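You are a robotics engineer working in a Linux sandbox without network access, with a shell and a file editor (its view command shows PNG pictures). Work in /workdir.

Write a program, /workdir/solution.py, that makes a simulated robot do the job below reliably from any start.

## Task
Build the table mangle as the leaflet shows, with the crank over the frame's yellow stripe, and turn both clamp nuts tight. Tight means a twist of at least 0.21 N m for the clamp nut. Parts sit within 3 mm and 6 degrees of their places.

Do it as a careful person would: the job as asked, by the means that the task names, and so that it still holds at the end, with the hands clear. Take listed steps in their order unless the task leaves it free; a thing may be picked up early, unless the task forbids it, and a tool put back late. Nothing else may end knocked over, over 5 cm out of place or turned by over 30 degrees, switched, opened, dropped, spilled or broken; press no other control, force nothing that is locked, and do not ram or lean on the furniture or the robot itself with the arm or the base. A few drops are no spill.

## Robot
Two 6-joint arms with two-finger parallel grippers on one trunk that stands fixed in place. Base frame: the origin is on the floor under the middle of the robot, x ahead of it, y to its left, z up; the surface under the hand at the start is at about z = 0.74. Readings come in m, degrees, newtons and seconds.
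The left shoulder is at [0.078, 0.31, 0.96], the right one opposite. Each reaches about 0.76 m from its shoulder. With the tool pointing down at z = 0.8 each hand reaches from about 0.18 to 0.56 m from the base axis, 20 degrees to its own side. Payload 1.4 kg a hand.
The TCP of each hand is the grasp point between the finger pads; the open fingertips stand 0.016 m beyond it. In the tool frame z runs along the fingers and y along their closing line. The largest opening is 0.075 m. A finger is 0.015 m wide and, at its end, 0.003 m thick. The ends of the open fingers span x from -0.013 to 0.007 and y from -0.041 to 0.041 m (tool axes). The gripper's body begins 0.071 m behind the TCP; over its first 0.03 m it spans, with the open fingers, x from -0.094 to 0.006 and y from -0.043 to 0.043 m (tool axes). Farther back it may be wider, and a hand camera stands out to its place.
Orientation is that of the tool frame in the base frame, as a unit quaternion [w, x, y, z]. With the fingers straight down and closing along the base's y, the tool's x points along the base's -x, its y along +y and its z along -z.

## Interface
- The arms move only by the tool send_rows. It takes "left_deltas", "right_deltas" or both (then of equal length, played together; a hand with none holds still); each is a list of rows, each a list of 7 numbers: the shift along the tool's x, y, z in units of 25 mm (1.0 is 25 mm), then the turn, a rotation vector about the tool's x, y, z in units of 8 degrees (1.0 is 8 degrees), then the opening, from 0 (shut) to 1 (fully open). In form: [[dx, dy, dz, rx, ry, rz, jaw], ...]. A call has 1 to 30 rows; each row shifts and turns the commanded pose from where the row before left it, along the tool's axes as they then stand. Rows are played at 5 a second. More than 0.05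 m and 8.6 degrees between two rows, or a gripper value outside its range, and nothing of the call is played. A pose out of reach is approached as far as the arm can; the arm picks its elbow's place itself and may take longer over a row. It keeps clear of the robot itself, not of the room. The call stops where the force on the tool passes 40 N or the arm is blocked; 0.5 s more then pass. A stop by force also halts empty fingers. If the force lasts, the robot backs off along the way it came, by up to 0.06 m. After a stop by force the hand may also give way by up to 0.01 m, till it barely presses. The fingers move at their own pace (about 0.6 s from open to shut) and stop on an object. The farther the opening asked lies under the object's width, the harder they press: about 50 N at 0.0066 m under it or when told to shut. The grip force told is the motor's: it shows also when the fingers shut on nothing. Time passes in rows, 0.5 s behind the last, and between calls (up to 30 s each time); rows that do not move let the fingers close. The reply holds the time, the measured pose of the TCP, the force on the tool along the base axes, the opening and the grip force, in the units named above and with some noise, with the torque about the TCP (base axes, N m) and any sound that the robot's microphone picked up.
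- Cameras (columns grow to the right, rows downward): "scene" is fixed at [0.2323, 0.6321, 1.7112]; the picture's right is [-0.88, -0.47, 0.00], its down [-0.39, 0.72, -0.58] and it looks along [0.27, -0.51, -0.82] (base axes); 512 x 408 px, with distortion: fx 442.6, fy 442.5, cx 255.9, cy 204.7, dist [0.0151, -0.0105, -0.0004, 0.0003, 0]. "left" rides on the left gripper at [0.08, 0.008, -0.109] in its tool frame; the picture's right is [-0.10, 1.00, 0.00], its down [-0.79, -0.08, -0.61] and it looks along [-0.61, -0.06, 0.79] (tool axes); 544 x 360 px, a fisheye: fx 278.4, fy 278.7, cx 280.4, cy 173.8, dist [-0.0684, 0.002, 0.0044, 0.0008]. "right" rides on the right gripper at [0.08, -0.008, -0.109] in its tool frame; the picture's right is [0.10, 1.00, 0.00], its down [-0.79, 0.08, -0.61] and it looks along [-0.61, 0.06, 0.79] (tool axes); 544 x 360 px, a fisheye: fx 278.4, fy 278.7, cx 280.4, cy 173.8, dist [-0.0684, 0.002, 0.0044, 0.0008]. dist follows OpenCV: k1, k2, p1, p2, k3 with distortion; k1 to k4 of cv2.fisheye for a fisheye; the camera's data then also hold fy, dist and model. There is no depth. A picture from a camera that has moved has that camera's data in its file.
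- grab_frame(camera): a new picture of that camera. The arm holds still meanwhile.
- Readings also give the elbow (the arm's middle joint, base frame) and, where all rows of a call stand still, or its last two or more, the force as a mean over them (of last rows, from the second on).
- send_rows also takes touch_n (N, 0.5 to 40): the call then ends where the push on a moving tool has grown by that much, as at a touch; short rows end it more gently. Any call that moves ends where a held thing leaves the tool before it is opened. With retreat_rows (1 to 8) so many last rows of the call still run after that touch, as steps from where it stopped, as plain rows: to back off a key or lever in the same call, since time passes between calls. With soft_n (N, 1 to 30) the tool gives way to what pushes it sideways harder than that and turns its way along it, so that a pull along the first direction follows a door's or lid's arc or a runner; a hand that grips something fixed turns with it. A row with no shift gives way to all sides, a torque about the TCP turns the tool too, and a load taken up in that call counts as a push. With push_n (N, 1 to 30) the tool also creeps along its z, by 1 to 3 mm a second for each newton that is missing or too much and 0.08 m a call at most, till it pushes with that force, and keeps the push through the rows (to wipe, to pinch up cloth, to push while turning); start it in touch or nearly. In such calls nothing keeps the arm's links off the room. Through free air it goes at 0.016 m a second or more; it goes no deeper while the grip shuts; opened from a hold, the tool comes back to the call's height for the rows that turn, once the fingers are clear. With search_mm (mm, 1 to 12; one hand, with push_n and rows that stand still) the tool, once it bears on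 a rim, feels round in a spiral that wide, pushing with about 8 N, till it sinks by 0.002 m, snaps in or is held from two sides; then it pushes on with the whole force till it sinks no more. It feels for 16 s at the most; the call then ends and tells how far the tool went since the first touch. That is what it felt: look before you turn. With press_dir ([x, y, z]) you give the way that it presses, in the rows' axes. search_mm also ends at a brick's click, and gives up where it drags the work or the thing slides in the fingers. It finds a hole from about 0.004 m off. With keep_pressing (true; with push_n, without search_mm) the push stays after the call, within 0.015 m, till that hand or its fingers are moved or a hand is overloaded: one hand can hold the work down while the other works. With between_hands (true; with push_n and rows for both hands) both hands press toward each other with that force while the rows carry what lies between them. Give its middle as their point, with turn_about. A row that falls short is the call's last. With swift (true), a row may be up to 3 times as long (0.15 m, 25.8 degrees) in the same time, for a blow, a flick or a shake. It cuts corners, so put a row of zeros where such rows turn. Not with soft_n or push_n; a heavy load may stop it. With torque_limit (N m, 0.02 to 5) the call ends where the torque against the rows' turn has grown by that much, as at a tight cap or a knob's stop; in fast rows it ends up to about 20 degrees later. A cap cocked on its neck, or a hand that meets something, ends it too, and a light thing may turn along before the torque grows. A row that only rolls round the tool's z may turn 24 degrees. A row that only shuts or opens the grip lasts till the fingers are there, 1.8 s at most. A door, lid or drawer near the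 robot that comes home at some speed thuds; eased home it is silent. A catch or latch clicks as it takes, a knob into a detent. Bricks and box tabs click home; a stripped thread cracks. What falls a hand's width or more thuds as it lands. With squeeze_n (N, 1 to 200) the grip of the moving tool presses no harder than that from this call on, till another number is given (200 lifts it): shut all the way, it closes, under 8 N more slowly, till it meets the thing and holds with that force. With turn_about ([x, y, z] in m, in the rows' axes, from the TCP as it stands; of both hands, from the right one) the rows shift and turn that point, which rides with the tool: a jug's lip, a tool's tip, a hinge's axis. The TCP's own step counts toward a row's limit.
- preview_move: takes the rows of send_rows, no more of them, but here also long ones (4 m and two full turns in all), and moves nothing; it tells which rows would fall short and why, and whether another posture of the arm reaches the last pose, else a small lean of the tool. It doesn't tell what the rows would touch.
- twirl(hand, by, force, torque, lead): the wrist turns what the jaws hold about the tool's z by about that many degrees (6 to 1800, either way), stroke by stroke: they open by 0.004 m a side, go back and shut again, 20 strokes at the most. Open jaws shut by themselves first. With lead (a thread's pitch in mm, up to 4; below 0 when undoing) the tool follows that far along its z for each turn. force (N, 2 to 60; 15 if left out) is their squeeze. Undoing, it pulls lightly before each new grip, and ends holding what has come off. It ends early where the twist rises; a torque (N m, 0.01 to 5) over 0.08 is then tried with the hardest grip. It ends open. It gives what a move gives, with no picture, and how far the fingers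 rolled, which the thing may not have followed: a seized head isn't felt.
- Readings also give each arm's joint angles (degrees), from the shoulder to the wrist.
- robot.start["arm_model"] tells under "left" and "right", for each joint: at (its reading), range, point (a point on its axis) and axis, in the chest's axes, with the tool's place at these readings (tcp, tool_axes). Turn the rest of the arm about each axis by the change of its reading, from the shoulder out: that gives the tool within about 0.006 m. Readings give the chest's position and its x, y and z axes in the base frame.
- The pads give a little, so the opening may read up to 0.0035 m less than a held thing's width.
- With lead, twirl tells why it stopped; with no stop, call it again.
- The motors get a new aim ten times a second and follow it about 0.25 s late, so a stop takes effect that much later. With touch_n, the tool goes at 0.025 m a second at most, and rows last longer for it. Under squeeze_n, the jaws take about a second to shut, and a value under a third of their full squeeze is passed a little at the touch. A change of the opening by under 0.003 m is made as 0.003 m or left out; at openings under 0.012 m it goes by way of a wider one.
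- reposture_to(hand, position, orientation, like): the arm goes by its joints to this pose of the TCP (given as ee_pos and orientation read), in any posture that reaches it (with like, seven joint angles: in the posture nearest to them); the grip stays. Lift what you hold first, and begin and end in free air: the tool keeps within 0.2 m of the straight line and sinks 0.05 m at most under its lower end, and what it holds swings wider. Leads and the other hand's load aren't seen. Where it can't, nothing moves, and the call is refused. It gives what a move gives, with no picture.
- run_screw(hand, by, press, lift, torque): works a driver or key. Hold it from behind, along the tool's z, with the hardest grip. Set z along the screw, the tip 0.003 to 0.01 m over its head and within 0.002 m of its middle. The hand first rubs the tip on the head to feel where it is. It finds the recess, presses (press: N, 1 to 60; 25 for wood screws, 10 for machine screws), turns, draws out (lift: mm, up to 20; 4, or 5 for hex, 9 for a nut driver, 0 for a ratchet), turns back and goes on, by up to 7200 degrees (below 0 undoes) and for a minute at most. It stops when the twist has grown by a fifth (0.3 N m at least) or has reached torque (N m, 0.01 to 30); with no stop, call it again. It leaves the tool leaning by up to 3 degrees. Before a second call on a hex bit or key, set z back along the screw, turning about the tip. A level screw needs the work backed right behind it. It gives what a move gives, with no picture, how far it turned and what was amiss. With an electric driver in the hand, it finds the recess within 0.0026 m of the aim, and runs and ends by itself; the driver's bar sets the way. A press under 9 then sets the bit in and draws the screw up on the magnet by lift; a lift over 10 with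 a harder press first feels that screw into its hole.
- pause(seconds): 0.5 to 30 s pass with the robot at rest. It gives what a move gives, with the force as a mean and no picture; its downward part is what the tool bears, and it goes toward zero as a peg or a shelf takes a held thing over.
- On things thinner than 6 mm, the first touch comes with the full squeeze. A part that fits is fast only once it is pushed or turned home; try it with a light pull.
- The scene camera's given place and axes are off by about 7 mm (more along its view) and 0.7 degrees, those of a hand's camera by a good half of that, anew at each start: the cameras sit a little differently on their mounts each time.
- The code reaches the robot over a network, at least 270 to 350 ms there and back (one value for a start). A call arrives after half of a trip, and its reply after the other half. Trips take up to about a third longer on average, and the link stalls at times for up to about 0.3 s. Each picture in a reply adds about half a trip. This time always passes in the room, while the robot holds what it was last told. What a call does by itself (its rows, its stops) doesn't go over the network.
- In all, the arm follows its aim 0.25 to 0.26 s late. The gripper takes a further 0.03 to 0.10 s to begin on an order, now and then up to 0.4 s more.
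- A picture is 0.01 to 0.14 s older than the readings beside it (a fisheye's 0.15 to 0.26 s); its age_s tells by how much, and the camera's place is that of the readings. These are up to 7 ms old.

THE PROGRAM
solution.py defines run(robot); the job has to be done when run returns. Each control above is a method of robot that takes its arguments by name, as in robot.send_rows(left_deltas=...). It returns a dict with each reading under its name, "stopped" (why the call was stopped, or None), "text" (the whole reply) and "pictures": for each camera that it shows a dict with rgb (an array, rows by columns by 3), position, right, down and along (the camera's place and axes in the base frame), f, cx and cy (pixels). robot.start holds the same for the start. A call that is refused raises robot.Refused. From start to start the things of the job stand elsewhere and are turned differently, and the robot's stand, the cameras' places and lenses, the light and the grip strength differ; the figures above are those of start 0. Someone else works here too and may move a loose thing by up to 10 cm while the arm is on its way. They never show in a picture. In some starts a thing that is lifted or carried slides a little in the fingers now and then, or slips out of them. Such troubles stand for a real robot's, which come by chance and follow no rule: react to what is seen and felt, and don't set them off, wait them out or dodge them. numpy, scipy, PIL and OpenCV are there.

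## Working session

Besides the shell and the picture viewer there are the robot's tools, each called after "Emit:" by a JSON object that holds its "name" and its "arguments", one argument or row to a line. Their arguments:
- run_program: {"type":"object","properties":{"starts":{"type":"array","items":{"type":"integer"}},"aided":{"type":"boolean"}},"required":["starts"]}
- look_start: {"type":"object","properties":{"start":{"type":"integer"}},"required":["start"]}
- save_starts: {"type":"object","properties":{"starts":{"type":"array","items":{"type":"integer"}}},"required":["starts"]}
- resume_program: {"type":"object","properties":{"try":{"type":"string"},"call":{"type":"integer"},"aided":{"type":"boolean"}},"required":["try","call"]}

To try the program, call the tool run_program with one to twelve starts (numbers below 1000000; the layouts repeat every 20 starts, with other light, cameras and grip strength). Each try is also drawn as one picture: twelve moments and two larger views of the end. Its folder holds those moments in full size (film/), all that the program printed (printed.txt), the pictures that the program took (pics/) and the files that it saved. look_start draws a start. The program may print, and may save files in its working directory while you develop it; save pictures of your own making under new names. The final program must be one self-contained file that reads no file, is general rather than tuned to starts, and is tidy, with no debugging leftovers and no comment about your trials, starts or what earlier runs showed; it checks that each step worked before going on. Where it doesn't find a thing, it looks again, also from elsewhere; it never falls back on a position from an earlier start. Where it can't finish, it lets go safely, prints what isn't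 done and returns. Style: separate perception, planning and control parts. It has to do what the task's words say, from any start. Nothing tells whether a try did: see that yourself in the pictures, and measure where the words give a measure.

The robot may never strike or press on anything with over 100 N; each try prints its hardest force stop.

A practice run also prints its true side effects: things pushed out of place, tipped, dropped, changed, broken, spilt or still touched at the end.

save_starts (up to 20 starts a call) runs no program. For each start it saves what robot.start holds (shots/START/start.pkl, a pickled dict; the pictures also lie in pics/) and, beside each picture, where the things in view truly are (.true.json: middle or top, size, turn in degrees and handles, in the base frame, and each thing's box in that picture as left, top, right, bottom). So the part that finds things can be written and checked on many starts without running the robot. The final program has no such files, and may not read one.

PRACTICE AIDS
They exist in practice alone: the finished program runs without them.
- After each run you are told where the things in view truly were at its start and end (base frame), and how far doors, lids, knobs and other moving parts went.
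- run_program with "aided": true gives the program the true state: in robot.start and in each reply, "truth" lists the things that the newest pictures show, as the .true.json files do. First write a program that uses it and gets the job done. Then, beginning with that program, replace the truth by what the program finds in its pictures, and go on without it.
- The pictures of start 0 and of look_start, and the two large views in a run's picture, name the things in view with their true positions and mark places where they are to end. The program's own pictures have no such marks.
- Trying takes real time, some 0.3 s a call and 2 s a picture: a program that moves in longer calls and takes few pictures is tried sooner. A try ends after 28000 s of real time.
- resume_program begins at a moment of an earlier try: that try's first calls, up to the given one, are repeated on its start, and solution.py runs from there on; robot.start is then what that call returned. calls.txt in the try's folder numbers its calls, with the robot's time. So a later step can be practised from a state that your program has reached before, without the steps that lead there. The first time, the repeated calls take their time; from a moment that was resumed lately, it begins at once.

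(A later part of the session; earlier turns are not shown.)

```bash
cd /workdir; cat src/c_solids.py src/d_shapes.py
```

```text
# ======================================================================================
# Shapes: every thing is a union of convex solids
# ======================================================================================

PAINTS = {
    "table": (214, 172, 116), "green": (42, 108, 64), "yellow": (232, 196, 44),
    "steel": (150, 145, 140), "brass": (170, 112, 30), "cream": (232, 220, 184),
    "grey": (108, 110, 112), "zinc": (104, 106, 104), "pine": (224, 176, 112),
    "white": (226, 218, 200), "red": (170, 30, 26), "black": (46, 44, 44),
    "brown": (140, 92, 54), "handle": (168, 84, 44), "hole": (40, 32, 22),
    "tin": (170, 152, 112), "finger": (48, 46, 44), "bulk": (48, 46, 44),
}
PAINT = {name: i for i, name in enumerate(PAINTS)}


class Solid:
    """The convex hull of some points (mm). The edges of "bulk" are too rough to be looked for."""

    def __init__(self, points, paint):
        self.points = np.asarray(points, float) * MM
        self.paint = PAINT[paint]
        hull = ConvexHull(self.points)
        planes = hull.equations
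        first = np.unique(np.round(planes * [1, 1, 1, 10], 4) + 0.0, axis=0, return_index=True)[1]
        self.planes = planes[first]
        self.edges = []
        for face, (corners, others) in enumerate(zip(hull.simplices, hull.neighbors)):
            for k, other in enumerate(others):
                if other > face and planes[face, :3] @ planes[other, :3] < 0.9995:
                    ends = self.points[np.delete(corners, k)]
                    self.edges.append((*ends, planes[face, :3], planes[other, :3]))


def box(xs, ys, zs, paint):
    return Solid(list(itertools.product(xs, ys, zs)), paint)


def plate(xs, outline, paint):
    """A convex outline in y and z, drawn out along x."""
    return Solid([(x, y, z) for x in xs for y, z in outline], paint)


def rod(axis, ends, radii, paint, at=(0, 0), sides=16):
    """A round body along the axis (0, 1 or 2), whose other two coordinates are `at`."""
    turns = np.arange(sides) * 2 * np.pi / sides
    ring = (1 + (np.pi / sides) ** 2 / 6) * np.c_[np.cos(turns), np.sin(turns)]
    return Solid([np.insert(p, axis, end) for end, radius in zip(ends, np.ones(len(ends)) * radii)
                  for p in radius * ring + at], paint)


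def hole(radius, height, at=(0, 0)):
    return rod(2, (height - 0.1, height + 0.1), radius, "hole", at)


class Shape:
    """Solids in one frame, with points sampled along their edges."""

    def __init__(self, solids, spacing=1.5):
        self.solids = solids
        self.planes = np.vstack([s.planes for s in solids])
        self.starts = np.cumsum([0] + [len(s.planes) for s in solids[:-1]])
        self.paints = np.array([s.paint for s in solids])
        self.corners = np.vstack([s.points for s in solids])
        self.low, self.high = self.corners.min(0), self.corners.max(0)
        self.middle, self.radius = (self.low + self.high) / 2, np.linalg.norm(self.high - self.low) / 2
        rows = []
        for solid in solids:
            for a, b, left, right in solid.edges:
                length = np.linalg.norm(b - a)
                if length > 0.5 * MM:
                    count = int(np.ceil(length / (spacing * MM)))
                    along = a + (np.arange(count)[:, None] + 0.5) / count * (b - a)
                    rows.append(np.c_[along, np.tile([*(b - a) / count, *left, *right, solid.paint],
                                                     (count, 1))])
        self.points, self.steps, self.left, self.right, paint = np.split(np.vstack(rows), [3, 6, 9, 12], 1)
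        self.sharp = paint[:, 0] != PAINT["bulk"]
        self.rounded = np.sum(self.left * self.right, 1) > 0.82
        probes = np.vstack([self.corners, self.points])
        self.probes = probes[np.unique(np.round(probes / (4 * MM)), axis=0, return_index=True)[1]]

    def distance(self, points, most):
        """A lower bound of the distance to the nearest of the points, up to `most`."""
        near = points[np.all((points > self.low - most) & (points < self.high + most), 1)]
        beyond = self.planes[:, :3] @ near.T + self.planes[:, 3:]
        return np.maximum.reduceat(beyond, self.starts).min(initial=most)

    def cast(self, eye, rays):
        """Inverse depth (0 for a miss), paint and face normal that rays from the eye meet."""
        room = -(self.planes[:, :3] @ eye + self.planes[:, 3])
        room[np.abs(room) < 1e-7] = 1e-7
        nearness = (self.planes[:, :3] / room[:, None]).astype("f4") @ rays.T.astype("f4")
        best = np.zeros(len(rays), "f4")
        paint, face = np.zeros(len(rays), int), np.zeros(len(rays), int)
        for solid, start in zip(self.solids, self.starts):
            span = np.arange(start, start + len(solid.planes))
            front, back = span[room[span] < 0], span[room[span] > 0]
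            if len(front):
                enter = nearness[front].min(0)
                hit = np.flatnonzero((enter > best) & (enter > nearness[back].max(0)))
                best[hit], paint[hit] = enter[hit], solid.paint
                face[hit] = front[nearness[np.ix_(front, hit)].argmin(0)]
        return best, paint, self.planes[face, :3]


BOTH = (1, -1)
QUARTERS = tuple(itertools.product(BOTH, BOTH))


@functools.lru_cache(64)
def hand_shape(side, opening):
    """The gripper with its camera, in the tool's frame, at an opening in millimetres."""
    cuts = [(14.3, (5.7, -5.8), (0.3, 3.2)), (-7.4, (3.3, -22), (0.2, 8.5)),
            (-50, (6.2, -68), (4.6, 22.9)), (-70, (6.2, -94), (4.6, 25))]
    half, mirror, solids = opening / 2, SIDES[side], []
    for sign in BOTH:
        rings = [[(x, sign * (half + y), z) for x in xs for y in ys] for z, xs, ys in cuts]
        solids += [Solid(a + b, paint) for a, b, paint in zip(rings, rings[1:], ("finger", "finger", "bulk"))]
    camera = np.array(list(itertools.product((-11, 11), (-11, 11), (-20, 4)))) @ ry(-37.5).T
    solids += [box((-20, 6.2), (mirror * (half - 34.8), mirror * (half + 5)), (-72, -65.1), "finger"),
               box((-90, 0), (-47, 47), (-98, -71), "bulk"),
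               rod(2, (-200, -98), 33, "bulk", (-44, 0), sides=8)]
    return Shape(solids), Shape([Solid(camera + (80, 8 * mirror, -109), "bulk")])


UPPER_ARM_SHAPE = Shape([box((-20, 60), (-40, 40), (0, 300), "bulk")], spacing=8)
FOREARM_SHAPE = Shape([box((-20, 300), (-38, 38), (240, 360), "bulk")], spacing=8)
TRUNK_SHAPE = Shape([box((-100, 115), (-350, 350), (600, 1010), "bulk")], spacing=8)


def frame_shape():
    """The origin is on the table under the middle of the frame, and x points to the stripe."""
    solids = [box((-133.2, 133.2), (-72.4, 72.4), (2, 11.6), "green"),
              box((118.6, 132.9), (-68.6, 68.6), (11.6, 11.8), "yellow")]
    for end in BOTH:
        cheek = (end * 103.5, end * 116.5)
        solids += [box(cheek, (-29.2, 29.2), (11.6, 66.6), "green"),
                   rod(2, (167.2, 191), 2.5, "steel", (end * 110, end * 22), sides=12),
                   box((-98.5, 98.5), (end * 27.8, end * 30.3), (11.6, 16.2), "green"),
                   box((end * 96, end * 98.5), (-27.8, 27.8), (11.6, 16.2), "green")]
        for side in BOTH:
            post = [(13.3, 66.6), (29.2, 66.6), (29.2, 167.2), (15.5, 167.2), (13.3, 162.3)]
            wing = [(29.2, 46.5), (77, 76.1), (77, 80.7), (29.2, 80.7)]
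            solids += [plate(cheek, [(side * y, z) for y, z in outline], "green") for outline in (post, wing)]
            solids.append(rod(2, (80.7, 92.5), 2.5, "steel", (end * 110, side * 56.5), sides=12))
    return Shape(solids)


def roller_shape(paint, *extras):
    solids = [rod(0, (-93.6, 93.6), 20.1, paint, sides=24), *extras]
    for end in BOTH:
        solids += [rod(0, (end * 93.6, end * 102.2), (14.5, 12.6), "steel"),
                   rod(0, (end * 102.2, end * 119.8), 11.7, "brass")]
    return Shape(solids)


def block_shape():
    """The flanges lie on either side in y."""
    body = [(x * end, y, z) for end in BOTH for y in (-7.8, 7.8) for x, z in ((11.7, 0), (12.5, 1.8), (12.5, 17))]
    solids = [Solid(body, "white"), rod(2, (17, 25.3, 27), (3.3, 3.3, 2), "white", sides=12)]
    flange = [(13.1, 3.6), (13.1, 17), (7.8, 17), (7.8, 7), (9.6, 3.6)]
    return Shape(solids + [plate((-17.2, 17.2), [(side * y, z) for y, z in flange], "white") for side in BOTH])


class Kind:
    """A sort of thing and how it is handled. The fingers close along its y.

    spin: the axis about which its turn doesn't matter; reversible: it may go in end for end;
    seats: where it belongs in the frame (mm); entry: the height from which it is lowered there;
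    ends: how far from its middle it has to fit; width, tip: its width between the fingers and the
    height of their tips; styles: the tool's tilts and shifts along x, the best first.
    """

    def __init__(self, name, shape, spin=None, reversible=True, seats=(), seat_turn=0, entry=0, ends=0,
                 width=0, tip=0, styles=((15, 0), (30, 0), (0, 0), (45, 0)), squeeze=30, weight=0.0, level=0.0):
        self.name, self.shape, self.spin, self.reversible = name, shape, spin, reversible
        self.seats = [pose(rz(seat_turn), np.array(seat) * MM) for seat in seats]
        self.entry, self.ends, self.width, self.tip = entry * MM, ends * MM, width * MM, tip * MM
        self.styles, self.squeeze, self.weight = styles, squeeze, weight
        self.level = level * MM
        self.small = shape.radius < 0.04


LONG_STYLES = ((25, 0), (15, 0), (35, 0), (0, 0), (45, 0), (45, -20))
FRAME = Kind("frame", frame_shape(), reversible=False)
PAN = Kind("drip pan",
           Shape([Solid([(a * x, b * y, z) for a, b in QUARTERS for x, y, z in ((92, 24.3, 0), (94.2, 26.5, 20))], "tin"),
                  box((-92.2, 92.2), (-24.5, 24.5), (19.9, 20.1), "zinc")]),
           seats=[(0, 0, 11.6)], entry=20, ends=94, width=52, tip=8,
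           styles=((0, 4), (8, 18), (15, 30), (30, 0), (45, 0), (45, -30)), squeeze=20, weight=1.0)
CRANK_ROLLER = Kind("crank roller",
                    roller_shape("cream", rod(0, (119.8, 132.7), 4.3, "steel", sides=12),
                                 box((132.7, 139), (-7, 7), (-55, 5), "steel"),
                                 rod(0, (139, 182.5), 8.8, "handle", (0, -50.4), sides=12)),
                    spin=0, reversible=False, seats=[(0, 0, 78.6)], entry=179, ends=110, width=40, tip=-12,
                    styles=LONG_STYLES, squeeze=50, weight=3.0, level=20)
PRESSURE_ROLLER = Kind("pressure roller", roller_shape("grey"), spin=0, seats=[(0, 0, 118.6)], entry=179,
                       ends=110, width=40, tip=-12, styles=LONG_STYLES, squeeze=50, weight=3.0, level=20)
BLOCK = Kind("bearing block", block_shape(), seats=[(110, 0, 130.6), (-110, 0, 130.6)], seat_turn=90,
             entry=167.2, ends=15, width=26, tip=9)
SPRING = Kind("rubber spring", Shape([rod(2, (0, 17), 9, "red"), hole(4.5, 17)]), spin=2,
              seats=[(110, 0, 147.6), (-110, 0, 147.6)], entry=167.2, width=18, tip=6, squeeze=8)
BOARD = Kind("feed board",
             Shape([box((-122, 122), (-22, 22), (0, 8.6), "pine"), *(hole(3.2, 8.6, (end * 110, 0)) for end in BOTH)]),
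             seats=[(0, 56.5, 80.7), (0, -56.5, 80.7)], entry=93, ends=110, width=44, tip=2,
             styles=((20, 0), (10, 0), (30, 0), (30, -20), (45, 0), (0, 0), (45, -30)), squeeze=45, weight=0.5)
BAR = Kind("top bar",
           Shape([box((-125, 125), (-30, 30), (0, 7), "green"), box((-60, 60), (-6.8, 6.8), (7, 27.5), "green"),
                  *(hole(3.1, 7, (end * 110, end * 22)) for end in BOTH)]),
           seats=[(0, 0, 167.2)], entry=192, ends=110, width=14, tip=11,
           styles=LONG_STYLES, squeeze=50, weight=2.0)
NUT = Kind("clamp nut",
           Shape([rod(2, (0, 15), 14.2, "black", sides=24), rod(2, (14.9, 15.1), 4.8, "brass"), hole(2.9, 15.1)]),
           spin=2, seats=[(110, 22, 174.2), (-110, -22, 174.2)], entry=192, width=28.5, tip=3.5)
ROLLER_REST = Kind("roller rest",
                   Shape([box((-82, 82), (-63, 63), (0, 6), "brown"),
                          *(box((a * 60, a * 76), (b * y, b * (y + 6)), (6, 28), "brown")
                            for a, b in QUARTERS for y in (8, 56))]))
RACK = Kind("ribbed board",
            Shape([box((-90, 90), (-115, 115), (0, 6), "brown"),
                   *(box((end * 66, end * 74), (-115, 115), (6, 14), "brown") for end in BOTH)]))
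STEPS = (PAN, CRANK_ROLLER, PRESSURE_ROLLER, BLOCK, SPRING, BOARD, BAR, NUT)
```

```bash
cd /workdir; cat src/e_vision.py src/f_belief.py
```

```text
# ======================================================================================
# Perception: pictures, and fitting shapes to their edges
# ======================================================================================

TONE_AXES = np.array([[0.22, 0.22, 0.22], [1.3, -1.3, 0.0], [0.5, 0.5, -1.0]], "f4")


def tones(rgb):
    """Log brightness and two log colour ratios, so that shade hardly counts."""
    return np.log(np.asarray(rgb, "f4") + 14) @ TONE_AXES.T


PAINT_TONES = tones(list(PAINTS.values()))


class Picture:
    """A picture, its lens, and the pose T of its camera as far as that is known."""

    def __init__(self, data):
        self.rgb = np.asarray(data["rgb"], "f4")
        self.focus = np.array([data["f"], data.get("fy", data["f"])])
        self.centre = np.array([data["cx"], data["cy"]])
        self.dist = np.asarray(data.get("dist", np.zeros(5)), float)
        self.fisheye = data.get("model") == "fisheye"
        axes = np.c_[data["right"], data["down"], data["along"]]
        self.T = pose(Rotation.from_matrix(axes).as_matrix(), data["position"])
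        self.size = np.array(self.rgb.shape[1::-1])
        self.tone = tones(cv2.GaussianBlur(self.rgb, (0, 0), 0.7))
        self.own = []
        self.slope_maps = {}

    def project(self, X):
        """Pixels of points given in the camera's frame."""
        k = self.dist
        if self.fisheye:
            r = np.maximum(np.hypot(X[..., 0], X[..., 1]), 1e-9)
            t = np.minimum(np.arctan2(r, X[..., 2]), 1.6)
            s = t * t
            flat = X[..., :2] * (t * (1 + s * (k[0] + s * (k[1] + s * (k[2] + s * k[3])))) / r)[..., None]
        else:
            flat = X[..., :2] / np.maximum(X[..., 2:], 1e-3)
            x, y = flat[..., 0], flat[..., 1]
            s = np.minimum(x * x + y * y, 1.5)
            lean = np.stack([2 * k[2] * x * y + k[3] * (s + 2 * x * x),
                             k[2] * (s + 2 * y * y) + 2 * k[3] * x * y], -1)
            flat = flat * (1 + s * (k[0] + s * (k[1] + s * k[4])))[..., None] + lean
        return flat * self.focus + self.centre

    def rays(self, pixels):
        """Unit rays through pixels, in the camera's frame."""
        flat = (np.asarray(pixels, float) - self.centre) / self.focus
        guess = flat
        for _ in range(4):
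            if self.fisheye:
                t = np.linalg.norm(guess, axis=-1, keepdims=True)
                ray = np.concatenate([guess * np.sinc(t / np.pi), np.cos(t)], -1)
            else:
                ray = unit(np.concatenate([guess, np.ones_like(guess[..., :1])], -1))
            guess = guess + flat - (self.project(ray) - self.centre) / self.focus
        return ray

    def inside(self, pixels, margin=3):
        within = np.all((pixels > margin) & (pixels < self.size - 1 - margin), -1)
        if self.fisheye:
            within &= np.linalg.norm(pixels - self.centre, axis=-1) < 0.96 * self.focus[0] - margin
        return within

    def slopes(self, blur):
        """Slopes of tone along the rows and the columns, scaled so that blur doesn't lessen them."""
        if blur not in self.slope_maps:
            soft = cv2.GaussianBlur(self.tone, (0, 0), blur)
            self.slope_maps[blur] = [cv2.Sobel(soft, -1, dx, 1 - dx) * blur / 10 for dx in (1, 0)]
        return self.slope_maps[blur]

    @staticmethod
    def sample(image, pixels):
        return cv2.remap(image, pixels.astype("f4"), None, cv2.INTER_LINEAR,
                         borderMode=cv2.BORDER_REPLICATE)


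def cast(things, rays):
    """Inverse depth, paint and normal that rays meet among things (shape, pose in the camera)."""
    nearness = np.zeros(len(rays))
    paint, normal = np.full(len(rays), PAINT["table"]), np.zeros((len(rays), 3))
    for shape, T in things:
        middle = apply(T, shape.middle)
        reach = np.sqrt(max(middle @ middle - shape.radius ** 2, 0))
        near = np.flatnonzero(rays @ middle > (reach if reach else -1))
        if len(near):
            w, p, n = shape.cast(inv(T)[:3, 3], rays[near] @ T[:3, :3])
            closer = w > nearness[near]
            at = near[closer]
            nearness[at], paint[at], normal[at] = w[closer], p[closer], n[closer] @ T[:3, :3].T
    return nearness, paint, normal


class Outline:
    """The points on a shape's edges that a picture should show, and what lies on either side."""

    def __init__(self, picture, shape, T, others, every=3.0):
        X = apply(T, shape.points)
        facing = [np.sum((n @ T[:3, :3].T) * X, 1) < 0 for n in (shape.left, shape.right)]
        shows = np.where(shape.rounded, facing[0] ^ facing[1], facing[0] | facing[1])
        index = np.flatnonzero(shows & shape.sharp)
        pixels = picture.project(X[index])
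        step = picture.project(X[index] + shape.steps[index] @ T[:3, :3].T) - pixels
        length = np.linalg.norm(step, axis=1)
        run = np.floor(np.cumsum(np.minimum(length, every)) / every)
        keep = (np.diff(run, prepend=-1) > 0) & picture.inside(pixels)
        index, pixels = index[keep], pixels[keep]
        across = unit(step[keep])[:, ::-1] * [1, -1]
        depth = np.linalg.norm(X[index], axis=1)
        rays = np.vstack([unit(X[index]), picture.rays(np.vstack([pixels - across, pixels + across]))])
        near, paint, normal = (np.split(a, 3) for a in cast([(shape, T), *others], rays))
        same = paint[1] == paint[2]
        flush = same & (np.sum(normal[1] * normal[2], 1) > 0.9)
        dark = (paint[1] >= PAINT["finger"]) & (paint[2] >= PAINT["finger"])
        keep = (near[0] * (depth - 0.6 * MM) < 1) & ~flush & ~dark
        for other in (o for o in others if any(o is own for own in picture.own)):
            for side in (-4, 4):
                keep &= cast([other], picture.rays(pixels + side * across))[0] * depth < 1
        self.points, self.pixels = shape.points[index[keep]], pixels[keep]
        self.across, self.crease = across[keep], same[keep]
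        self.outward = np.clip((near[1] - near[2]) * depth * 40, -1, 1)[keep]
        self.paints = np.c_[paint[1], paint[2]][keep]
        self.change = PAINT_TONES[self.paints[:, 1]] - PAINT_TONES[self.paints[:, 0]]
        self.weight = np.where(self.crease, 0.3, 1.0)

    def __len__(self):
        return len(self.points)

    def strength(self, slope):
        """How much (0 to 1) slopes of tone, an array per point, look like the expected edges."""
        size = np.linalg.norm(self.change, axis=1)
        agreed = np.maximum(np.einsum("nkc,nc->nk", slope, unit(self.change)), 0)
        plain = np.linalg.norm(slope, axis=2)
        trust = np.clip(size / 0.25, 0, 0.85)[:, None]
        value = trust * agreed + (1 - trust) * plain
        return value ** 2 / (value ** 2 + (0.015 + 0.05 * np.minimum(size, 0.8))[:, None] ** 2), value

    def measure(self, picture, reach):
        """Offsets (px) and strengths of the likely edges across each point."""
        offsets = np.arange(-reach - 1, reach + 1.01, 0.5)
        line = self.pixels[:, None] + offsets[:, None] * self.across[:, None]
        side = self.across[:, None, ::-1] * [1, -1]
        colour = sum(picture.sample(picture.rgb, line + k * side) for k in (-1.2, 0, 1.2)) / 3
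        slope = gaussian_filter1d(colour, 1.3, axis=1, order=1, mode="nearest") * 2
        level = gaussian_filter1d(colour, 5.0, axis=1, mode="nearest") + 14
        strength, value = self.strength((slope / level) @ TONE_AXES.T)
        before, here, after = value[:, :-2], value[:, 1:-1], value[:, 2:]
        peak = (here > before) & (here >= after) & picture.inside(line[:, 1:-1], 1)
        fine = 0.25 * (before - after) / np.minimum(before - 2 * here + after, -1e-9)
        rank = np.argsort(-np.where(peak, here, -1), axis=1)[:, :5]
        self.offsets = np.take_along_axis(offsets[1:-1] + np.clip(fine, -0.25, 0.25), rank, 1)
        self.found = np.take_along_axis(strength[:, 1:-1] * peak, rank, 1)

    def match(self, picture, T, slack):
        """Misses (px) and weights of the best edge at each point, with the shape at T."""
        moved = np.sum((picture.project(apply(T, self.points)) - self.pixels) * self.across, 1)
        miss = self.offsets - moved[:, None]
        fit = self.found / (1 + (miss / slack) ** 2) ** 2
        best = fit.argmax(1)[:, None]
        return np.take_along_axis(miss, best, 1)[:, 0], np.take_along_axis(fit, best, 1)[:, 0]

    def flow(self, picture, T):
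        """How each point's pixel moves with a small motion of the shape: n x 2 x 6."""
        X = apply(T, self.points)
        by_shift = np.stack([picture.project(X + 1e-5 * axis) - picture.project(X)
                             for axis in T[:3, :3].T], -1) / 1e-5
        return np.concatenate([by_shift, np.cross(self.points[:, None], by_shift)], -1)

    def rate(self, picture, T, motions, blur):
        """How well the picture bears out each of many small motions of the shape."""
        turned = Rotation.from_rotvec(motions[:, 3:]).as_matrix()
        shifted = Rotation.from_rotvec(motions[:, 3:] / 2).apply(motions[:, :3])
        X = apply(T, np.tensordot(self.points, turned, (1, 2)) + shifted).astype("f4")
        pixels = picture.project(X)
        slope = sum(picture.sample(image, pixels) * self.across[:, k, None, None].astype("f4")
                    for k, image in enumerate(picture.slopes(blur)))
        strength = np.where(picture.inside(pixels), self.strength(slope)[0], 0.15)
        return self.weight @ strength / self.weight.sum()


def rough_fit(picture, shape, T, cov, others):
    """Searches the poses that the covariance allows, from coarse to fine."""
    root = np.linalg.cholesky(cov + 1e-12 * np.eye(6))
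    random = np.random.default_rng(0)
    outline = Outline(picture, shape, T, others, every=max(2.5, min(12, 12 * shape.radius / T[2, 3])))
    if len(outline) < 8:
        return np.zeros(6)
    flow = outline.flow(picture, T) @ root
    sizes, axes = np.linalg.eigh(np.einsum("nai,naj->ij", flow, flow) / len(flow))
    sizes = np.sqrt(np.maximum(sizes, 1e-9))
    best, width = np.zeros((1, 6)), 1.3 * sizes
    while width.max() > 1.5:
        blur = next((b for b in (1.2, 2.5) if np.prod(np.maximum(2 * width / b, 1)) < 1500), 5.0)
        count = int(np.clip(6 * np.prod(np.maximum(2 * width / blur, 1)), 100, 2000))
        tries = best[random.integers(len(best), size=count)]
        tries = np.vstack([best, tries + random.normal(size=(count, 6)) * width / sizes * (width > 0.7)])
        rating = outline.rate(picture, T, tries @ (root @ axes).T, blur) - 0.004 * np.sum(tries ** 2, 1)
        best = tries[np.argsort(-rating)[:6]]
        width = np.minimum(width, min(width.max() / 2, 1.2 * blur))
    return root @ axes @ best[0]


class Fit:
    """A shape fitted to a picture: its pose T in the camera, the share `score` of its edges that
    are borne out, and the curvature and slope of their likelihood over small motions."""

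    def __init__(self, picture, shape, T, cov, others):
        stiffness = np.linalg.inv(cov + 1e-12 * np.eye(6))
        self.motion = rough_fit(picture, shape, T, cov, others)
        self.score = self.count = 0
        for reach, slack in ((6, 2.5), (4, 1.4), (3, 0.9)):
            self.T = T @ screw(self.motion)
            outline = Outline(picture, shape, self.T, others, every=2.5)
            if len(outline) < 10:
                self.score = 0
                return
            outline.measure(picture, reach)
            J = np.einsum("na,nai->ni", outline.across, outline.flow(picture, self.T))
            for _ in range(4):
                miss, weight = outline.match(picture, self.T, slack)
                self.score = weight @ outline.weight / outline.weight.sum()
                self.weigh(np.c_[J, outline.outward], miss, weight * outline.weight / 0.6 ** 2)
                self.motion += np.linalg.solve(self.curvature + stiffness, self.slope - stiffness @ self.motion)
                before, self.T = self.T, T @ screw(self.motion)
        self.T, self.outline, self.count = before, outline, outline.weight.sum()
        self.surprise = np.sqrt(self.motion @ stiffness @ self.motion)

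    def weigh(self, J, miss, weight):
        """Sums up the edges; the whole outline may look a little swollen or shrunk."""
        H, g = J.T @ (J * weight[:, None]), J.T @ (weight * miss)
        share = H[:6, 6] / (H[6, 6] + 1 / 0.2 ** 2)
        self.curvature, self.slope = H[:6, :6] - np.outer(share, H[6, :6]), g[:6] - share * g[6]


# ======================================================================================
# Perception: one Kalman filter over the arms' errors and the poses of all things
# ======================================================================================

class Belief:
    """The joint covariance of its members, each of which has six unknowns."""

    SIZE = 6 * 28

    def __init__(self):
        self.cov = np.zeros((self.SIZE, self.SIZE))
        self.members = []

    def enrol(self, member, cov):
        at = slice(6 * len(self.members), 6 * len(self.members) + 6)
        self.members.append(member)
        self.cov[at, at] = cov
        return at

    def rewrite(self, at, J, noise):
        """The unknowns `at` become J times all unknowns, plus noise."""
        rows = J @ self.cov
        self.cov[at], self.cov[:, at] = rows, rows.T
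        self.cov[at, at] = rows @ J.T + noise

    def learn(self, camera, thing, fit):
        """Takes in a fit of the thing in a picture of that camera."""
        damp = np.linalg.inv(np.eye(6) + fit.curvature @ spread(0.15, 0.07))
        H, g, total = damp @ fit.curvature, damp @ fit.slope, np.zeros(self.SIZE)
        for _ in range(3):
            T, J = thing.seen_from(camera)
            gain = self.cov @ J.T @ np.linalg.inv(np.eye(6) + H @ J @ self.cov @ J.T)
            step = gain @ (g - H @ (unscrew(inv(fit.T) @ T) - J @ total)) - total
            total += step
            for member in self.members:
                member.nudge(step[member.at])
        self.cov -= gain @ H @ J @ self.cov
        self.cov = (self.cov + self.cov.T) / 2


class Joints:
    """An arm's joint readings q, and the offsets by which the true angles differ from them."""

    def __init__(self, belief, side):
        self.side, self.q, self.offsets = side, JOINT_REST.copy(), np.zeros(6)
        self.at = belief.enrol(self, np.diag(np.radians([1.2, 0.8, 0.9, 4, 2, 3]) ** 2))
        self.stand = Body(belief, None, np.eye(4), np.zeros((6, 6)))
        # Over the middle of the work the readings are right in place, though not in turn.
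        middle = pose(DOWN, (0.4, 0.3 * SIDES[side], 0.95))
        J, A = np.zeros((6, Belief.SIZE)), adjoint(pose(None, middle[:3, 3]))
        J[:3, self.at] = -joint_twists(side, inverse(side, middle), middle[:3, 3])[:3]
        belief.rewrite(self.stand.at, J, A @ spread(np.array([5, 3, 3]), np.array([0.3, 0.8, 0.1])) @ A.T)

    def nudge(self, x):
        self.offsets += np.degrees(x)

    def pose(self, q=None):
        return self.stand.T @ forward(self.side, (self.q if q is None else q) + self.offsets)

    def sway(self):
        J = self.stand.sway()
        J[:, self.at] = adjoint(self.stand.T) @ joint_twists(self.side, self.q + self.offsets)
        return J


class Body:
    """Something with an uncertain pose T on its parent (None for the robot's base)."""

    def __init__(self, belief, parent, T, cov):
        self.belief, self.parent, self.T = belief, parent, T
        self.at = belief.enrol(self, cov)

    def nudge(self, x):
        self.T = self.T @ screw(x)

    def pose(self):
        return self.parent.pose() @ self.T if self.parent else self.T

    def sway(self):
        """How the body moves in the base frame with each unknown."""
        J = self.parent.sway() if self.parent else np.zeros((6, Belief.SIZE))
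        J[:, self.at] = adjoint(self.pose())
        return J

    def seen_from(self, other):
        """The pose in the other's frame, and how it moves (in own axes) with each unknown."""
        T = self.pose()
        return inv(other.pose()) @ T, adjoint(inv(T)) @ (self.sway() - other.sway())

    def doubt(self, other):
        J = self.seen_from(other)[1]
        return J @ self.belief.cov @ J.T

    def put(self, parent, T, cov):
        """Forgets what was known: the body is at about T on this parent."""
        self.parent, self.T = parent, T
        self.belief.rewrite(self.at, np.zeros((6, Belief.SIZE)), cov)

    def hand_over(self, parent, noise, keep=np.eye(6)):
        """The body stays where it is but rides on a new parent; `keep` picks what is still known."""
        self.T, J = self.seen_from(parent)
        self.parent = parent
        self.belief.rewrite(self.at, keep @ J, noise)

    def loosen(self, noise):
        self.belief.cov[self.at, self.at] += noise


class Rig:
    """Where one hand and its camera truly are, given the arm's readings."""

    PLAY = spread(1.0, 0.2)

    def __init__(self, belief, side, reading):
        self.side = side
        self.joints = Joints(belief, side)
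        self.hand = Body(belief, self.joints, np.eye(4), self.PLAY)
        self.mount = inv(self.tool_reading(reading)) @ Picture(reading["pictures"][side]).T
        self.camera = Body(belief, self.hand, self.mount, spread(np.array([2.5, 2.5, 4.5]), 0.3))
        self.read(reading)

    def tool_reading(self, reading):
        w, *xyz = reading[self.side + "_orientation"]
        return pose(Rotation.from_quat([*xyz, w]).as_matrix(), reading[self.side + "_ee_pos"])

    def read(self, reading):
        self.opening = reading[self.side + "_finger_gap"]
        self.follow(self.tool_reading(reading))

    def follow(self, T):
        """Takes the tool's pose as read. The play of the links changes as the arm moves."""
        distance, angle = gap(forward(self.side, self.joints.q), T)
        q = inverse(self.side, T)
        self.joints.q = self.joints.q if q is None else q
        if distance > 0.5 * MM or angle > 0.3:
            keep = math.exp(-(distance + 2 * MM * angle + 3 * MM) / 0.2)
            J = np.zeros((6, Belief.SIZE))
            J[:, self.hand.at] = keep * np.eye(6)
            self.hand.T = screw(keep * unscrew(self.hand.T))
            self.hand.belief.rewrite(self.hand.at, J, (1 - keep ** 2) * self.PLAY)

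    def tool_at(self, q):
        return self.joints.pose(q) @ self.hand.T

    def joints_for(self, T):
        """The readings at which the tool truly is at T, or None."""
        q = inverse(self.side, inv(self.joints.stand.T) @ T @ inv(self.hand.T))
        return None if q is None else q - self.joints.offsets

    @property
    def shape(self):
        return hand_shape(self.side, round(self.opening / MM * 2) / 2)[0]


class Thing(Body):
    """A thing of the job. It rides on the base, on a hand, or on the frame once it is fitted."""

    def __init__(self, belief, kind, T, cov):
        super().__init__(belief, None, T, cov)
        self.kind, self.seat, self.lost = kind, None, False

    @property
    def body(self):
        return self.kind.shape, self.pose()


def lying(kind, T, millimetres, degrees):
    """The covariance of a thing's pose where it lies on something level."""
    tilt = 0.3 * degrees if kind is BAR else 0.02 if kind is FRAME else 0.3
    cov = spread(np.array([millimetres, millimetres, 0.1 if kind is FRAME else 0.4 if kind.small else 1.5]),
                 np.array([tilt, tilt, degrees]))
    if kind is CRANK_ROLLER:
        cov[3:, 3:] += np.outer(T[:3, 0], T[:3, 0]) * np.radians(degrees) ** 2
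    return in_own_axes(kind, T[:3, :3].T, cov)


def in_own_axes(kind, R, cov):
    """Turns a covariance by R, and leaves out a turn that doesn't show."""
    A = adjoint(pose(R))
    if kind.spin is not None and kind is not CRANK_ROLLER:
        A[3 + kind.spin] = 0
    return A @ cov @ A.T
```

```bash
cd /workdir; cat src/g1_ground.py src/g2_sight.py src/h_planning.py
```

```text
# ======================================================================================
# Perception: a map of the table, and finding things on it
# ======================================================================================

class Ground:
    """Maps, in cells on the plane of the table, of where the table is and where tall things stand."""

    CELL, CORNER, CELLS = 0.004, np.array([0.1, -0.9]), (225, 450)

    def __init__(self, table, tall):
        self.table = table
        self.tall_distance = self.distances(~tall)

    @classmethod
    def distances(cls, free):
        return cv2.distanceTransform(free.astype("u1"), cv2.DIST_L2, 5) * cls.CELL

    @classmethod
    def lookup(cls, image, points):
        cells = np.clip(((points[..., :2] - cls.CORNER) / cls.CELL).astype(int), 0, np.array(cls.CELLS) - 1)
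        return image[cells[..., 0], cells[..., 1]]

    @classmethod
    def footprint(cls, bodies):
        taken = np.zeros(cls.CELLS, "u1")
        for shape, T in bodies:
            for solid in shape.solids:
                cells = (apply(T, solid.points)[:, :2] - cls.CORNER) / cls.CELL
                cv2.fillConvexPoly(taken, cv2.convexHull(cells[:, ::-1].astype("i4")), 1)
        return taken > 0

    def spare(self, bodies):
        """How far each cell is from the bodies and from the end of the bare table."""
        return self.distances(self.table & ~self.footprint(bodies))

    def from_tall(self, points):
        return self.lookup(self.tall_distance, points[points[:, 2] < TABLE + 0.3]).min(initial=1.0)


# ======================================================================================
# Perception: keeping track of the things
# ======================================================================================

class Sight:
    """Takes pictures and keeps the belief about the arms and the things up to date."""

    def __init__(self, robot, belief, rigs):
        self.robot, self.belief, self.rigs = robot, belief, rigs
        self.things, self.frame, self.ground = [], None, None

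    def add(self, kind, T, cov):
        self.things.append(Thing(self.belief, kind, T, cov))
        return self.things[-1]

    def look(self, rig, fingers=False):
        """A new picture from a hand, set right by the frame where that is in view."""
        picture = Picture(self.robot.grab_frame(camera=rig.side)["pictures"][rig.side])
        rig.follow(picture.T @ inv(rig.mount))
        picture.rig = rig
        if fingers:
            fit = Fit(picture, rig.shape, inv(rig.camera.T), rig.hand.doubt(rig.camera), [])
            if fit.score > 0.45:
                self.belief.learn(rig.camera, rig.hand, fit)
        picture.own = [(rig.shape, inv(rig.camera.T))]
        if self.frame:
            self.spot(picture, self.frame, least=60)
        picture.T = rig.camera.pose()
        return picture

    def others(self, picture, thing):
        """What else the picture shows, with poses in its camera."""
        C = inv(picture.rig.camera.pose())
        return picture.own + [(rig.shape, C @ rig.hand.pose()) for rig in self.rigs if rig is not picture.rig] + [
            (other.kind.shape, C @ other.pose()) for other in self.things if other is not thing and not other.lost]

    def spot(self, picture, thing, wider=None, least=12):
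        """Fits a thing where it is believed to be, else with the wider covariance; learns from it."""
        camera, others = picture.rig.camera, self.others(picture, thing)
        fits = []
        for extra in (np.zeros((6, 6)), wider)[:1 if wider is None else 2]:
            fit = Fit(picture, thing.kind.shape, thing.seen_from(camera)[0], thing.doubt(camera) + extra, others)
            if fit.count >= least and fit.score > 0.35 and fit.surprise < 5.5:
                fits.append((fit.score - 0.06 * extra.any() - 0.02 * fit.surprise, fit, extra))
                if fit.score > 0.55 and fit.surprise < 3.5:
                    break
        if fits:
            _, fit, extra = max(fits, key=lambda entry: entry[0])
            thing.loosen(extra)
            self.belief.learn(camera, thing, fit)
        return bool(fits)


# ======================================================================================
# Planning: free room and paths
# ======================================================================================

def separation(a, A, b, B, most):
    """A lower bound of the distance between two shapes at their poses, up to `most`."""
    T = inv(B) @ A
    middle = apply(T, a.middle)
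    if np.linalg.norm(middle - np.clip(middle, b.low, b.high)) > a.radius + most:
        return most
    return min(b.distance(apply(T, a.probes), most), a.distance(apply(inv(T), b.probes), most))


def hand_bodies(side, H, opening):
    return [(shape, H) for shape in hand_shape(side, round(opening / MM))]


def arm_bodies(rig, q, opening):
    return hand_bodies(rig.side, rig.tool_at(q), opening) + [(FOREARM_SHAPE, links(rig.side, q)[2])]


class Room:
    """What is in the way: shapes at their poses, the table, and tall things of unknown shape."""

    def __init__(self, ground, obstacles):
        self.ground, self.obstacles = ground, list(obstacles)

    def plus(self, obstacles):
        return Room(self.ground, self.obstacles + list(obstacles))

    def clearance(self, movers, most, need=-1.0):
        """The least distance from the movers to anything; the search ends below `need`."""
        for shape, T in movers:
            points = apply(T, shape.corners)
            most = min(most, points[:, 2].min() - TABLE + 3 * MM, self.ground.from_tall(points))
            if shape is not FOREARM_SHAPE:
                most = separation(shape, T, TRUNK_SHAPE, np.eye(4), most)
            for other, place in self.obstacles:
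                if most < need:
                    return most
                most = separation(shape, T, other, place, max(most, 0)) if most > 0 else min(
                    most, separation(shape, T, other, place, 0))
        return most


def plan_path(rig, room, goal, opening, load=None):
    """Joint angles from where the arm is to the goal, by way of raised poses where need be.

    load: the shape in the hand and its pose there. Returns None if no way is found."""
    def clearance(q, most, need):
        movers = arm_bodies(rig, q, opening)
        return room.clearance(movers + ([(load[0], movers[0][1] @ load[1])] if load else []), most, need)

    def length(a, b):
        return np.linalg.norm((a - b) * [8, 8, 8, 4, 4, 3]) * MM

    nodes = [rig.joints.q, goal]
    at_ends = [clearance(q, 0.03, -1) - MM for q in nodes]

    def passable(a, b):
        shares = np.linspace(0, 1, int(length(a, b) / 0.012) + 3)[1:-1]
        for share in shares[np.argsort(np.arange(len(shares)) % 5, kind="stable")]:
            q = a + share * (b - a)
            need = min(0.022, *(at_end + 0.1 * length(q, end) for at_end, end in zip(at_ends, nodes)))
            if clearance(q, need + MM, need) < need:
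                return False
        return True

    random, known = np.random.default_rng(0), {}
    for batch in (0, 16, 30, 60, 100):
        for _ in range(batch):
            share = np.clip(random.uniform(-0.3, 1.3), 0, 1)
            q = nodes[0] + share * (goal - nodes[0]) + random.normal(size=6) * [5, 0, 0, 0, 4, 8] * batch / 30
            T = forward(rig.side, q)
            inward = unit((arm_base(rig.side) - T[:3, 3]) * [1, 1, 0])
            lean = rot(np.cross(UP, inward) * random.uniform(0, 0.4) * random.integers(2))
            place = T[:3, 3] + inward * random.uniform(-0.02, 0.12) + UP * random.uniform(0, 1.08 - min(T[2, 3], 1.04))
            q = inverse(rig.side, pose(lean @ T[:3, :3], place))
            if joint_room(q) > 4 and clearance(q, 0.026, 0.025) >= 0.025:
                nodes.append(q)
        cost = np.array([[length(a, b) ** 1.1 + 0.03 if known.get((i, j), True) else 0
                          for j, b in enumerate(nodes)] for i, a in enumerate(nodes)])
        for _ in range(4 * len(nodes)):
            before = dijkstra(cost, indices=0, return_predecessors=True)[1]
            if before[1] < 0:
                break
            way = [1]
            while way[0] != 0:
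                way.insert(0, before[way[0]])
            for i, j in zip(way, way[1:]):
                if (i, j) not in known:
                    known[i, j] = known[j, i] = passable(nodes[i], nodes[j])
                if not known[i, j]:
                    cost[i, j] = cost[j, i] = 0
                    break
            else:
                return [nodes[i] for i in way]
    return None


# ======================================================================================
# Planning: which hand takes a part how, and where it is set down on the way
# ======================================================================================

PLAY_TO_TAKE, PLAY_TO_LEAVE = 16 * MM, 5 * MM
HOVER = 45 * MM
Transfer = collections.namedtuple("Transfer", "cost rig take leave site")


def upright(kind, T):
    """The pose of a thing with a roller's turn about its axis left out."""
    if kind.spin != 0:
        return T
    across = unit(np.cross(UP, T[:3, 0]))
    return pose(np.c_[T[:3, 0], across, np.cross(T[:3, 0], across)], T[:3, 3])


@functools.cache
def variants(kind):
    """Turns that leave a part the same, each with a cost."""
    flips = range(0, 360, 15) if kind.spin == 2 else (0, 180) if kind.reversible else (0,)
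    leans = (0, 12, -12, 25, -25) if kind.spin == 0 else (0,)
    return [(abs(lean) / 15, pose(rz(flip) @ rx(lean))) for flip in flips for lean in leans]


def hold_at(point, tilt, yaw=0.0):
    """The tool's pose with its fingertips at the height of the point and their pads over it."""
    pads = (5.5 * math.cos(math.radians(tilt)) + 7 * math.sin(math.radians(tilt))) * MM
    return pose(tool_axes(yaw, tilt), point + pads * UP) @ shift(MM, 0, -10 * MM)


@functools.cache
def holds(kind):
    """The tool's poses on a part, each with a cost."""
    return [(0.4 * rank, pose(rz(flip)) @ hold_at(np.array([slide * MM, 0, kind.tip]), tilt))
            for rank, (tilt, slide) in enumerate(kind.styles) for flip in ((0,) if kind.reversible else (0, 180))]


def strain(rig, poses):
    """A cost that grows as the poses come near the limits of the arm."""
    spare = math.inf
    for H in poses:
        spare = min(spare, joint_room(rig.joints_for(H)))
        if spare < 7:
            return math.inf
    return (22 / spare) ** 2


class Site:
    """A pose of a part at which a hand comes down on it, or with it, from a height."""

    def __init__(self, kind, T, room, rise=HOVER, play=PLAY_TO_TAKE, need=3 * MM):
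        self.kind, self.T, self.room = kind, T, room
        self.rise, self.play, self.need = rise, play, need
        self.known = {}

    def best(self, rig, hold):
        """The cost and the tool's pose of the best way for this arm with that hold."""
        if (rig, hold) not in self.known:
            self.known[rig, hold] = self.search(rig, holds(self.kind)[hold][1])
        return self.known[rig, hold]

    def search(self, rig, hold):
        best, ways = (math.inf, None), []
        if np.linalg.norm(self.T[:3, 3] - arm_base(rig.side)) > 0.8:
            return best
        for cost, turn in variants(self.kind):
            H = upright(self.kind, self.T) @ turn @ hold
            cost += strain(rig, [shift(z=self.rise) @ H, H])
            if cost < math.inf:
                ways.append((cost + (rig.joints_for(H)[5] / 120) ** 2, H))
        for cost, H in sorted(ways, key=lambda way: way[0]):
            if cost < best[0]:
                movers = [body for height in np.linspace(0, self.rise, int(self.rise / 0.025) + 2)
                          for body in hand_bodies(rig.side, shift(z=height) @ H, self.kind.width + self.play)]
                movers.append((FOREARM_SHAPE, links(rig.side, rig.joints_for(H))[2]))
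                spare = self.room.clearance(movers, self.need + 6 * MM, self.need) - self.need
                cost += 3 * (1 - spare / (6 * MM)) ** 2
                if spare >= 0 and cost < best[0]:
                    best = (cost, H)
        return best

    def rigs(self, rigs):
        return [rig for rig in rigs if any(self.best(rig, k)[1] is not None for k in range(len(holds(self.kind))))]


def seat_site(kind, frame, seat, room):
    rise = kind.entry - seat[2, 3] + 8 * MM
    return Site(kind, frame @ seat, room, rise, PLAY_TO_LEAVE, need=-7 * MM if kind is BOARD else -1.5 * MM)


def direct(rigs, source, target):
    """The best single transfer between two sites, or None."""
    best = None
    for (k, (cost, _)), rig in itertools.product(enumerate(holds(source.kind)), rigs):
        first, second = sorted((source, target), key=lambda site: -len(site.known))
        if cost + first.best(rig, k)[0] < (best.cost if best else math.inf):
            cost += first.best(rig, k)[0] + second.best(rig, k)[0]
            if cost < (best.cost if best else math.inf):
                best = Transfer(cost, rig, source.best(rig, k)[1], target.best(rig, k)[1], target)
    return best


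def free_spots(kind, room, keep_off=()):
    """Poses in which a part could lie on the table, clear of everything."""
    spare = room.ground.spare(room.obstacles + list(keep_off))
    places = np.mgrid[0.2:0.66:0.025, -0.65:0.66:0.025].reshape(2, -1).T
    yaws = (0,) if kind.spin == 2 else range(0, 180 if kind.reversible else 360, 45 if kind.small else 15)
    outline = kind.shape.probes[::max(1, len(kind.shape.probes) // 120)]
    spots = []
    for yaw in yaws:
        for roll in ((78, -78) if kind is CRANK_ROLLER else (0,)):
            points = places[:, None] + (outline @ (rz(yaw) @ rx(roll)).T)[:, :2]
            free = room.ground.lookup(spare, points).min(1) > (0.022 if kind.small else 0.018)
            spots += [pose(rz(yaw), (*place, TABLE + kind.level)) for place in places[free] if roll >= 0]
    return spots


def ranked(spots, givers, takers, near):
    """Spots in the order in which both sets of arms are likely to reach them with ease."""
    def stretch(T, rigs):
        return min(abs(np.linalg.norm((T[:3, 3] - arm_base(rig.side))[:2]) - 0.34) for rig in rigs)

    random = np.random.default_rng(0)
    return sorted(spots, key=lambda T: stretch(T, givers) ** 2 + stretch(T, takers) ** 2
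                  + 0.01 * np.linalg.norm(T[:3, 3] - near) + 0.002 * random.random())


def by_way_of(rigs, source, targets, room, spots, patience=150):
    """The best two transfers by way of one of the spots, or None."""
    givers, takers = source.rigs(rigs), [rig for target in targets for rig in target.rigs(rigs)]
    ways = []
    if givers and takers:
        for T in ranked(spots, givers, takers, source.T[:3, 3])[:patience]:
            spot = Site(source.kind, T, room)
            first = direct(givers, source, spot)
            ways += [[first, last] for last in (first and direct(takers, spot, t) for t in targets) if last]
            if len(ways) >= 8:
                break
    return min(ways, key=lambda way: way[0].cost + way[1].cost, default=None)


def plan_route(rigs, source, targets, later=None, keep_off=()):
    """Transfers that bring a part to one of the targets, or None.

    With `later`, the room as it will be by then, the last one starts from a spot off `keep_off`."""
    kind, room = source.kind, source.room
    ways = [] if later else [[way] for way in (direct(rigs, source, target) for target in targets) if way]
    best = min(ways, key=lambda way: way[0].cost, default=None)
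    if best and best[0].cost < 12:
        return best
    later = later or room
    spots = free_spots(kind, later, keep_off)
    way = by_way_of(rigs, source, targets, later, spots)
    if way and (not best or way[0].cost + way[1].cost + 5 < best[0].cost):
        return way
    if best or not source.rigs(rigs):
        return best
    takers = [rig for target in targets for rig in target.rigs(rigs)]
    for T in ranked(free_spots(kind, room), source.rigs(rigs), takers or rigs, source.T[:3, 3])[:40]:
        first = direct(rigs, source, Site(kind, T, room))
        way = first and by_way_of(rigs, first.site, targets, later, spots, patience=25)
        if way:
            return [first, *way]
    return None


# ======================================================================================
# Planning: sliding the frame to where both arms reach all of it
# ======================================================================================

Pull = collections.namedtuple("Pull", "grips poses")
FRAME_RIM = FRAME.shape.probes[FRAME.shape.probes[:, 2] < 3 * MM][::3]
CRANK_ROOM = Shape([box((133, 185), (-60, 60), (15, 140), "bulk")], spacing=8)
WING_PLAY = 42 * MM


def slide(start, end):
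    distance, angle = gap(start, end)
    return [blend(start, end, share) for share in np.linspace(0, 1, int(distance / 0.02 + angle / 6) + 2)]


def awkwardness(F):
    """How hard the seats are to reach with the frame there; under 4 all are easy."""
    x, y = F[:2, 3]
    return (max(x - 0.39, 0) / 0.025) ** 2 + (y / 0.04) ** 2 + (wrap(heading(F) - 90, 180) / 9) ** 2


def wing_grips(rig, poses, room):
    """For each end of the frame the best grip on a wing that this arm can keep through the poses."""
    grips = {}
    for (end, side), tilt in itertools.product(QUARTERS, (45, 35, 55)):
        G = hold_at(np.array([end * 110, side * 58, 62]) * MM, tilt, -90 * side)
        raised = [shift(z=HOVER) @ F @ G for F in (poses[0], poses[-1])]
        cost = strain(rig, raised + [F @ G for F in poses]) + abs(tilt - 45) / 20
        if cost < grips.get(end, (math.inf,))[0]:
            movers = [body for F in poses[::2] for body in hand_bodies(rig.side, F @ G, WING_PLAY)]
            if room.clearance(movers, 0.011, 0.01) >= 0.01:
                grips[end] = (cost, G)
    return grips


def plan_pulls(rigs, F, room):
    """Pulls, by both hands or by one, that bring the frame to the best free place."""
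    spare = room.ground.spare(room.obstacles)
    clear = Ground.distances(~Ground.footprint(room.obstacles))

    def fits(poses, need):
        rims = [apply(T, FRAME_RIM) for T in poses]
        need = min(need, Ground.lookup(spare, rims[0]).min())
        return all(Ground.lookup(spare, rim).min() >= need for rim in rims[1:])

    def rating(T):
        distance, angle = gap(F, T)
        crowded = max(0, 0.03 - Ground.lookup(clear, apply(T, np.vstack([FRAME_RIM, CRANK_ROOM.probes]))).min())
        return awkwardness(T) + 8 * distance + angle / 40 + (crowded / 0.018) ** 2

    def two_handed(poses):
        left, right = (wing_grips(rig, poses, room) for rig in rigs)
        pairs = [(left[end], right[-end]) for end in left if -end in right]
        pair = min(pairs, key=lambda pair: pair[0][0] + pair[1][0], default=None)
        return pair and Pull({rig: G for rig, (_, G) in zip(rigs, pair)}, poses)

    def pivots(start):
        """One hand on a wing turns the frame about its far foot."""
        for rig, angle in itertools.product(rigs, (45, -45, 25, -25, 12, -12)):
            for end, (_, G) in wing_grips(rig, [start], room).items():
                foot = shift(*-0.145 * unit(G[:2, 3]))
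                poses = [start @ foot @ pose(rz(a)) @ inv(foot) for a in np.linspace(0, angle, 8)]
                if strain(rig, [shift(z=HOVER) @ T @ G for T in poses]) < math.inf and fits(poses, 0.012):
                    yield Pull({rig: G}, poses)

    square = 90 + 180 * round((heading(F) - 90) / 180)
    goals = [pose(rz(square + turn), (x, y, TABLE)) for x in np.arange(0.38, 0.6, 0.01)
             for y in np.arange(-0.15, 0.151, 0.015) for turn in (0, 7, -7, 14, -14)]
    goals = sorted((T for T in goals if Ground.lookup(spare, apply(T, FRAME_RIM)).min() >= 0.012), key=rating)
    goals = [T for T in goals[:150] if rating(T) < rating(F) - 1]
    pulls = []
    while goals and len(pulls) < 4:
        start = pulls[-1].poses[-1] if pulls else F
        open_goals = (T for T in goals if rating(T) < rating(goals[0]) + 3 and fits(slide(start, T), 0.012))
        for goal in itertools.islice(open_goals, 4):
            pull = two_handed(slide(start, goal))
            if pull:
                return pulls + [pull]
        pull = min(pivots(start), default=None,
                   key=lambda pull: np.linalg.norm(apply(pull.poses[-1], FRAME_RIM) - apply(goals[0], FRAME_RIM)))
        if not pull:
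            break
        pulls.append(pull)
    return pulls
```

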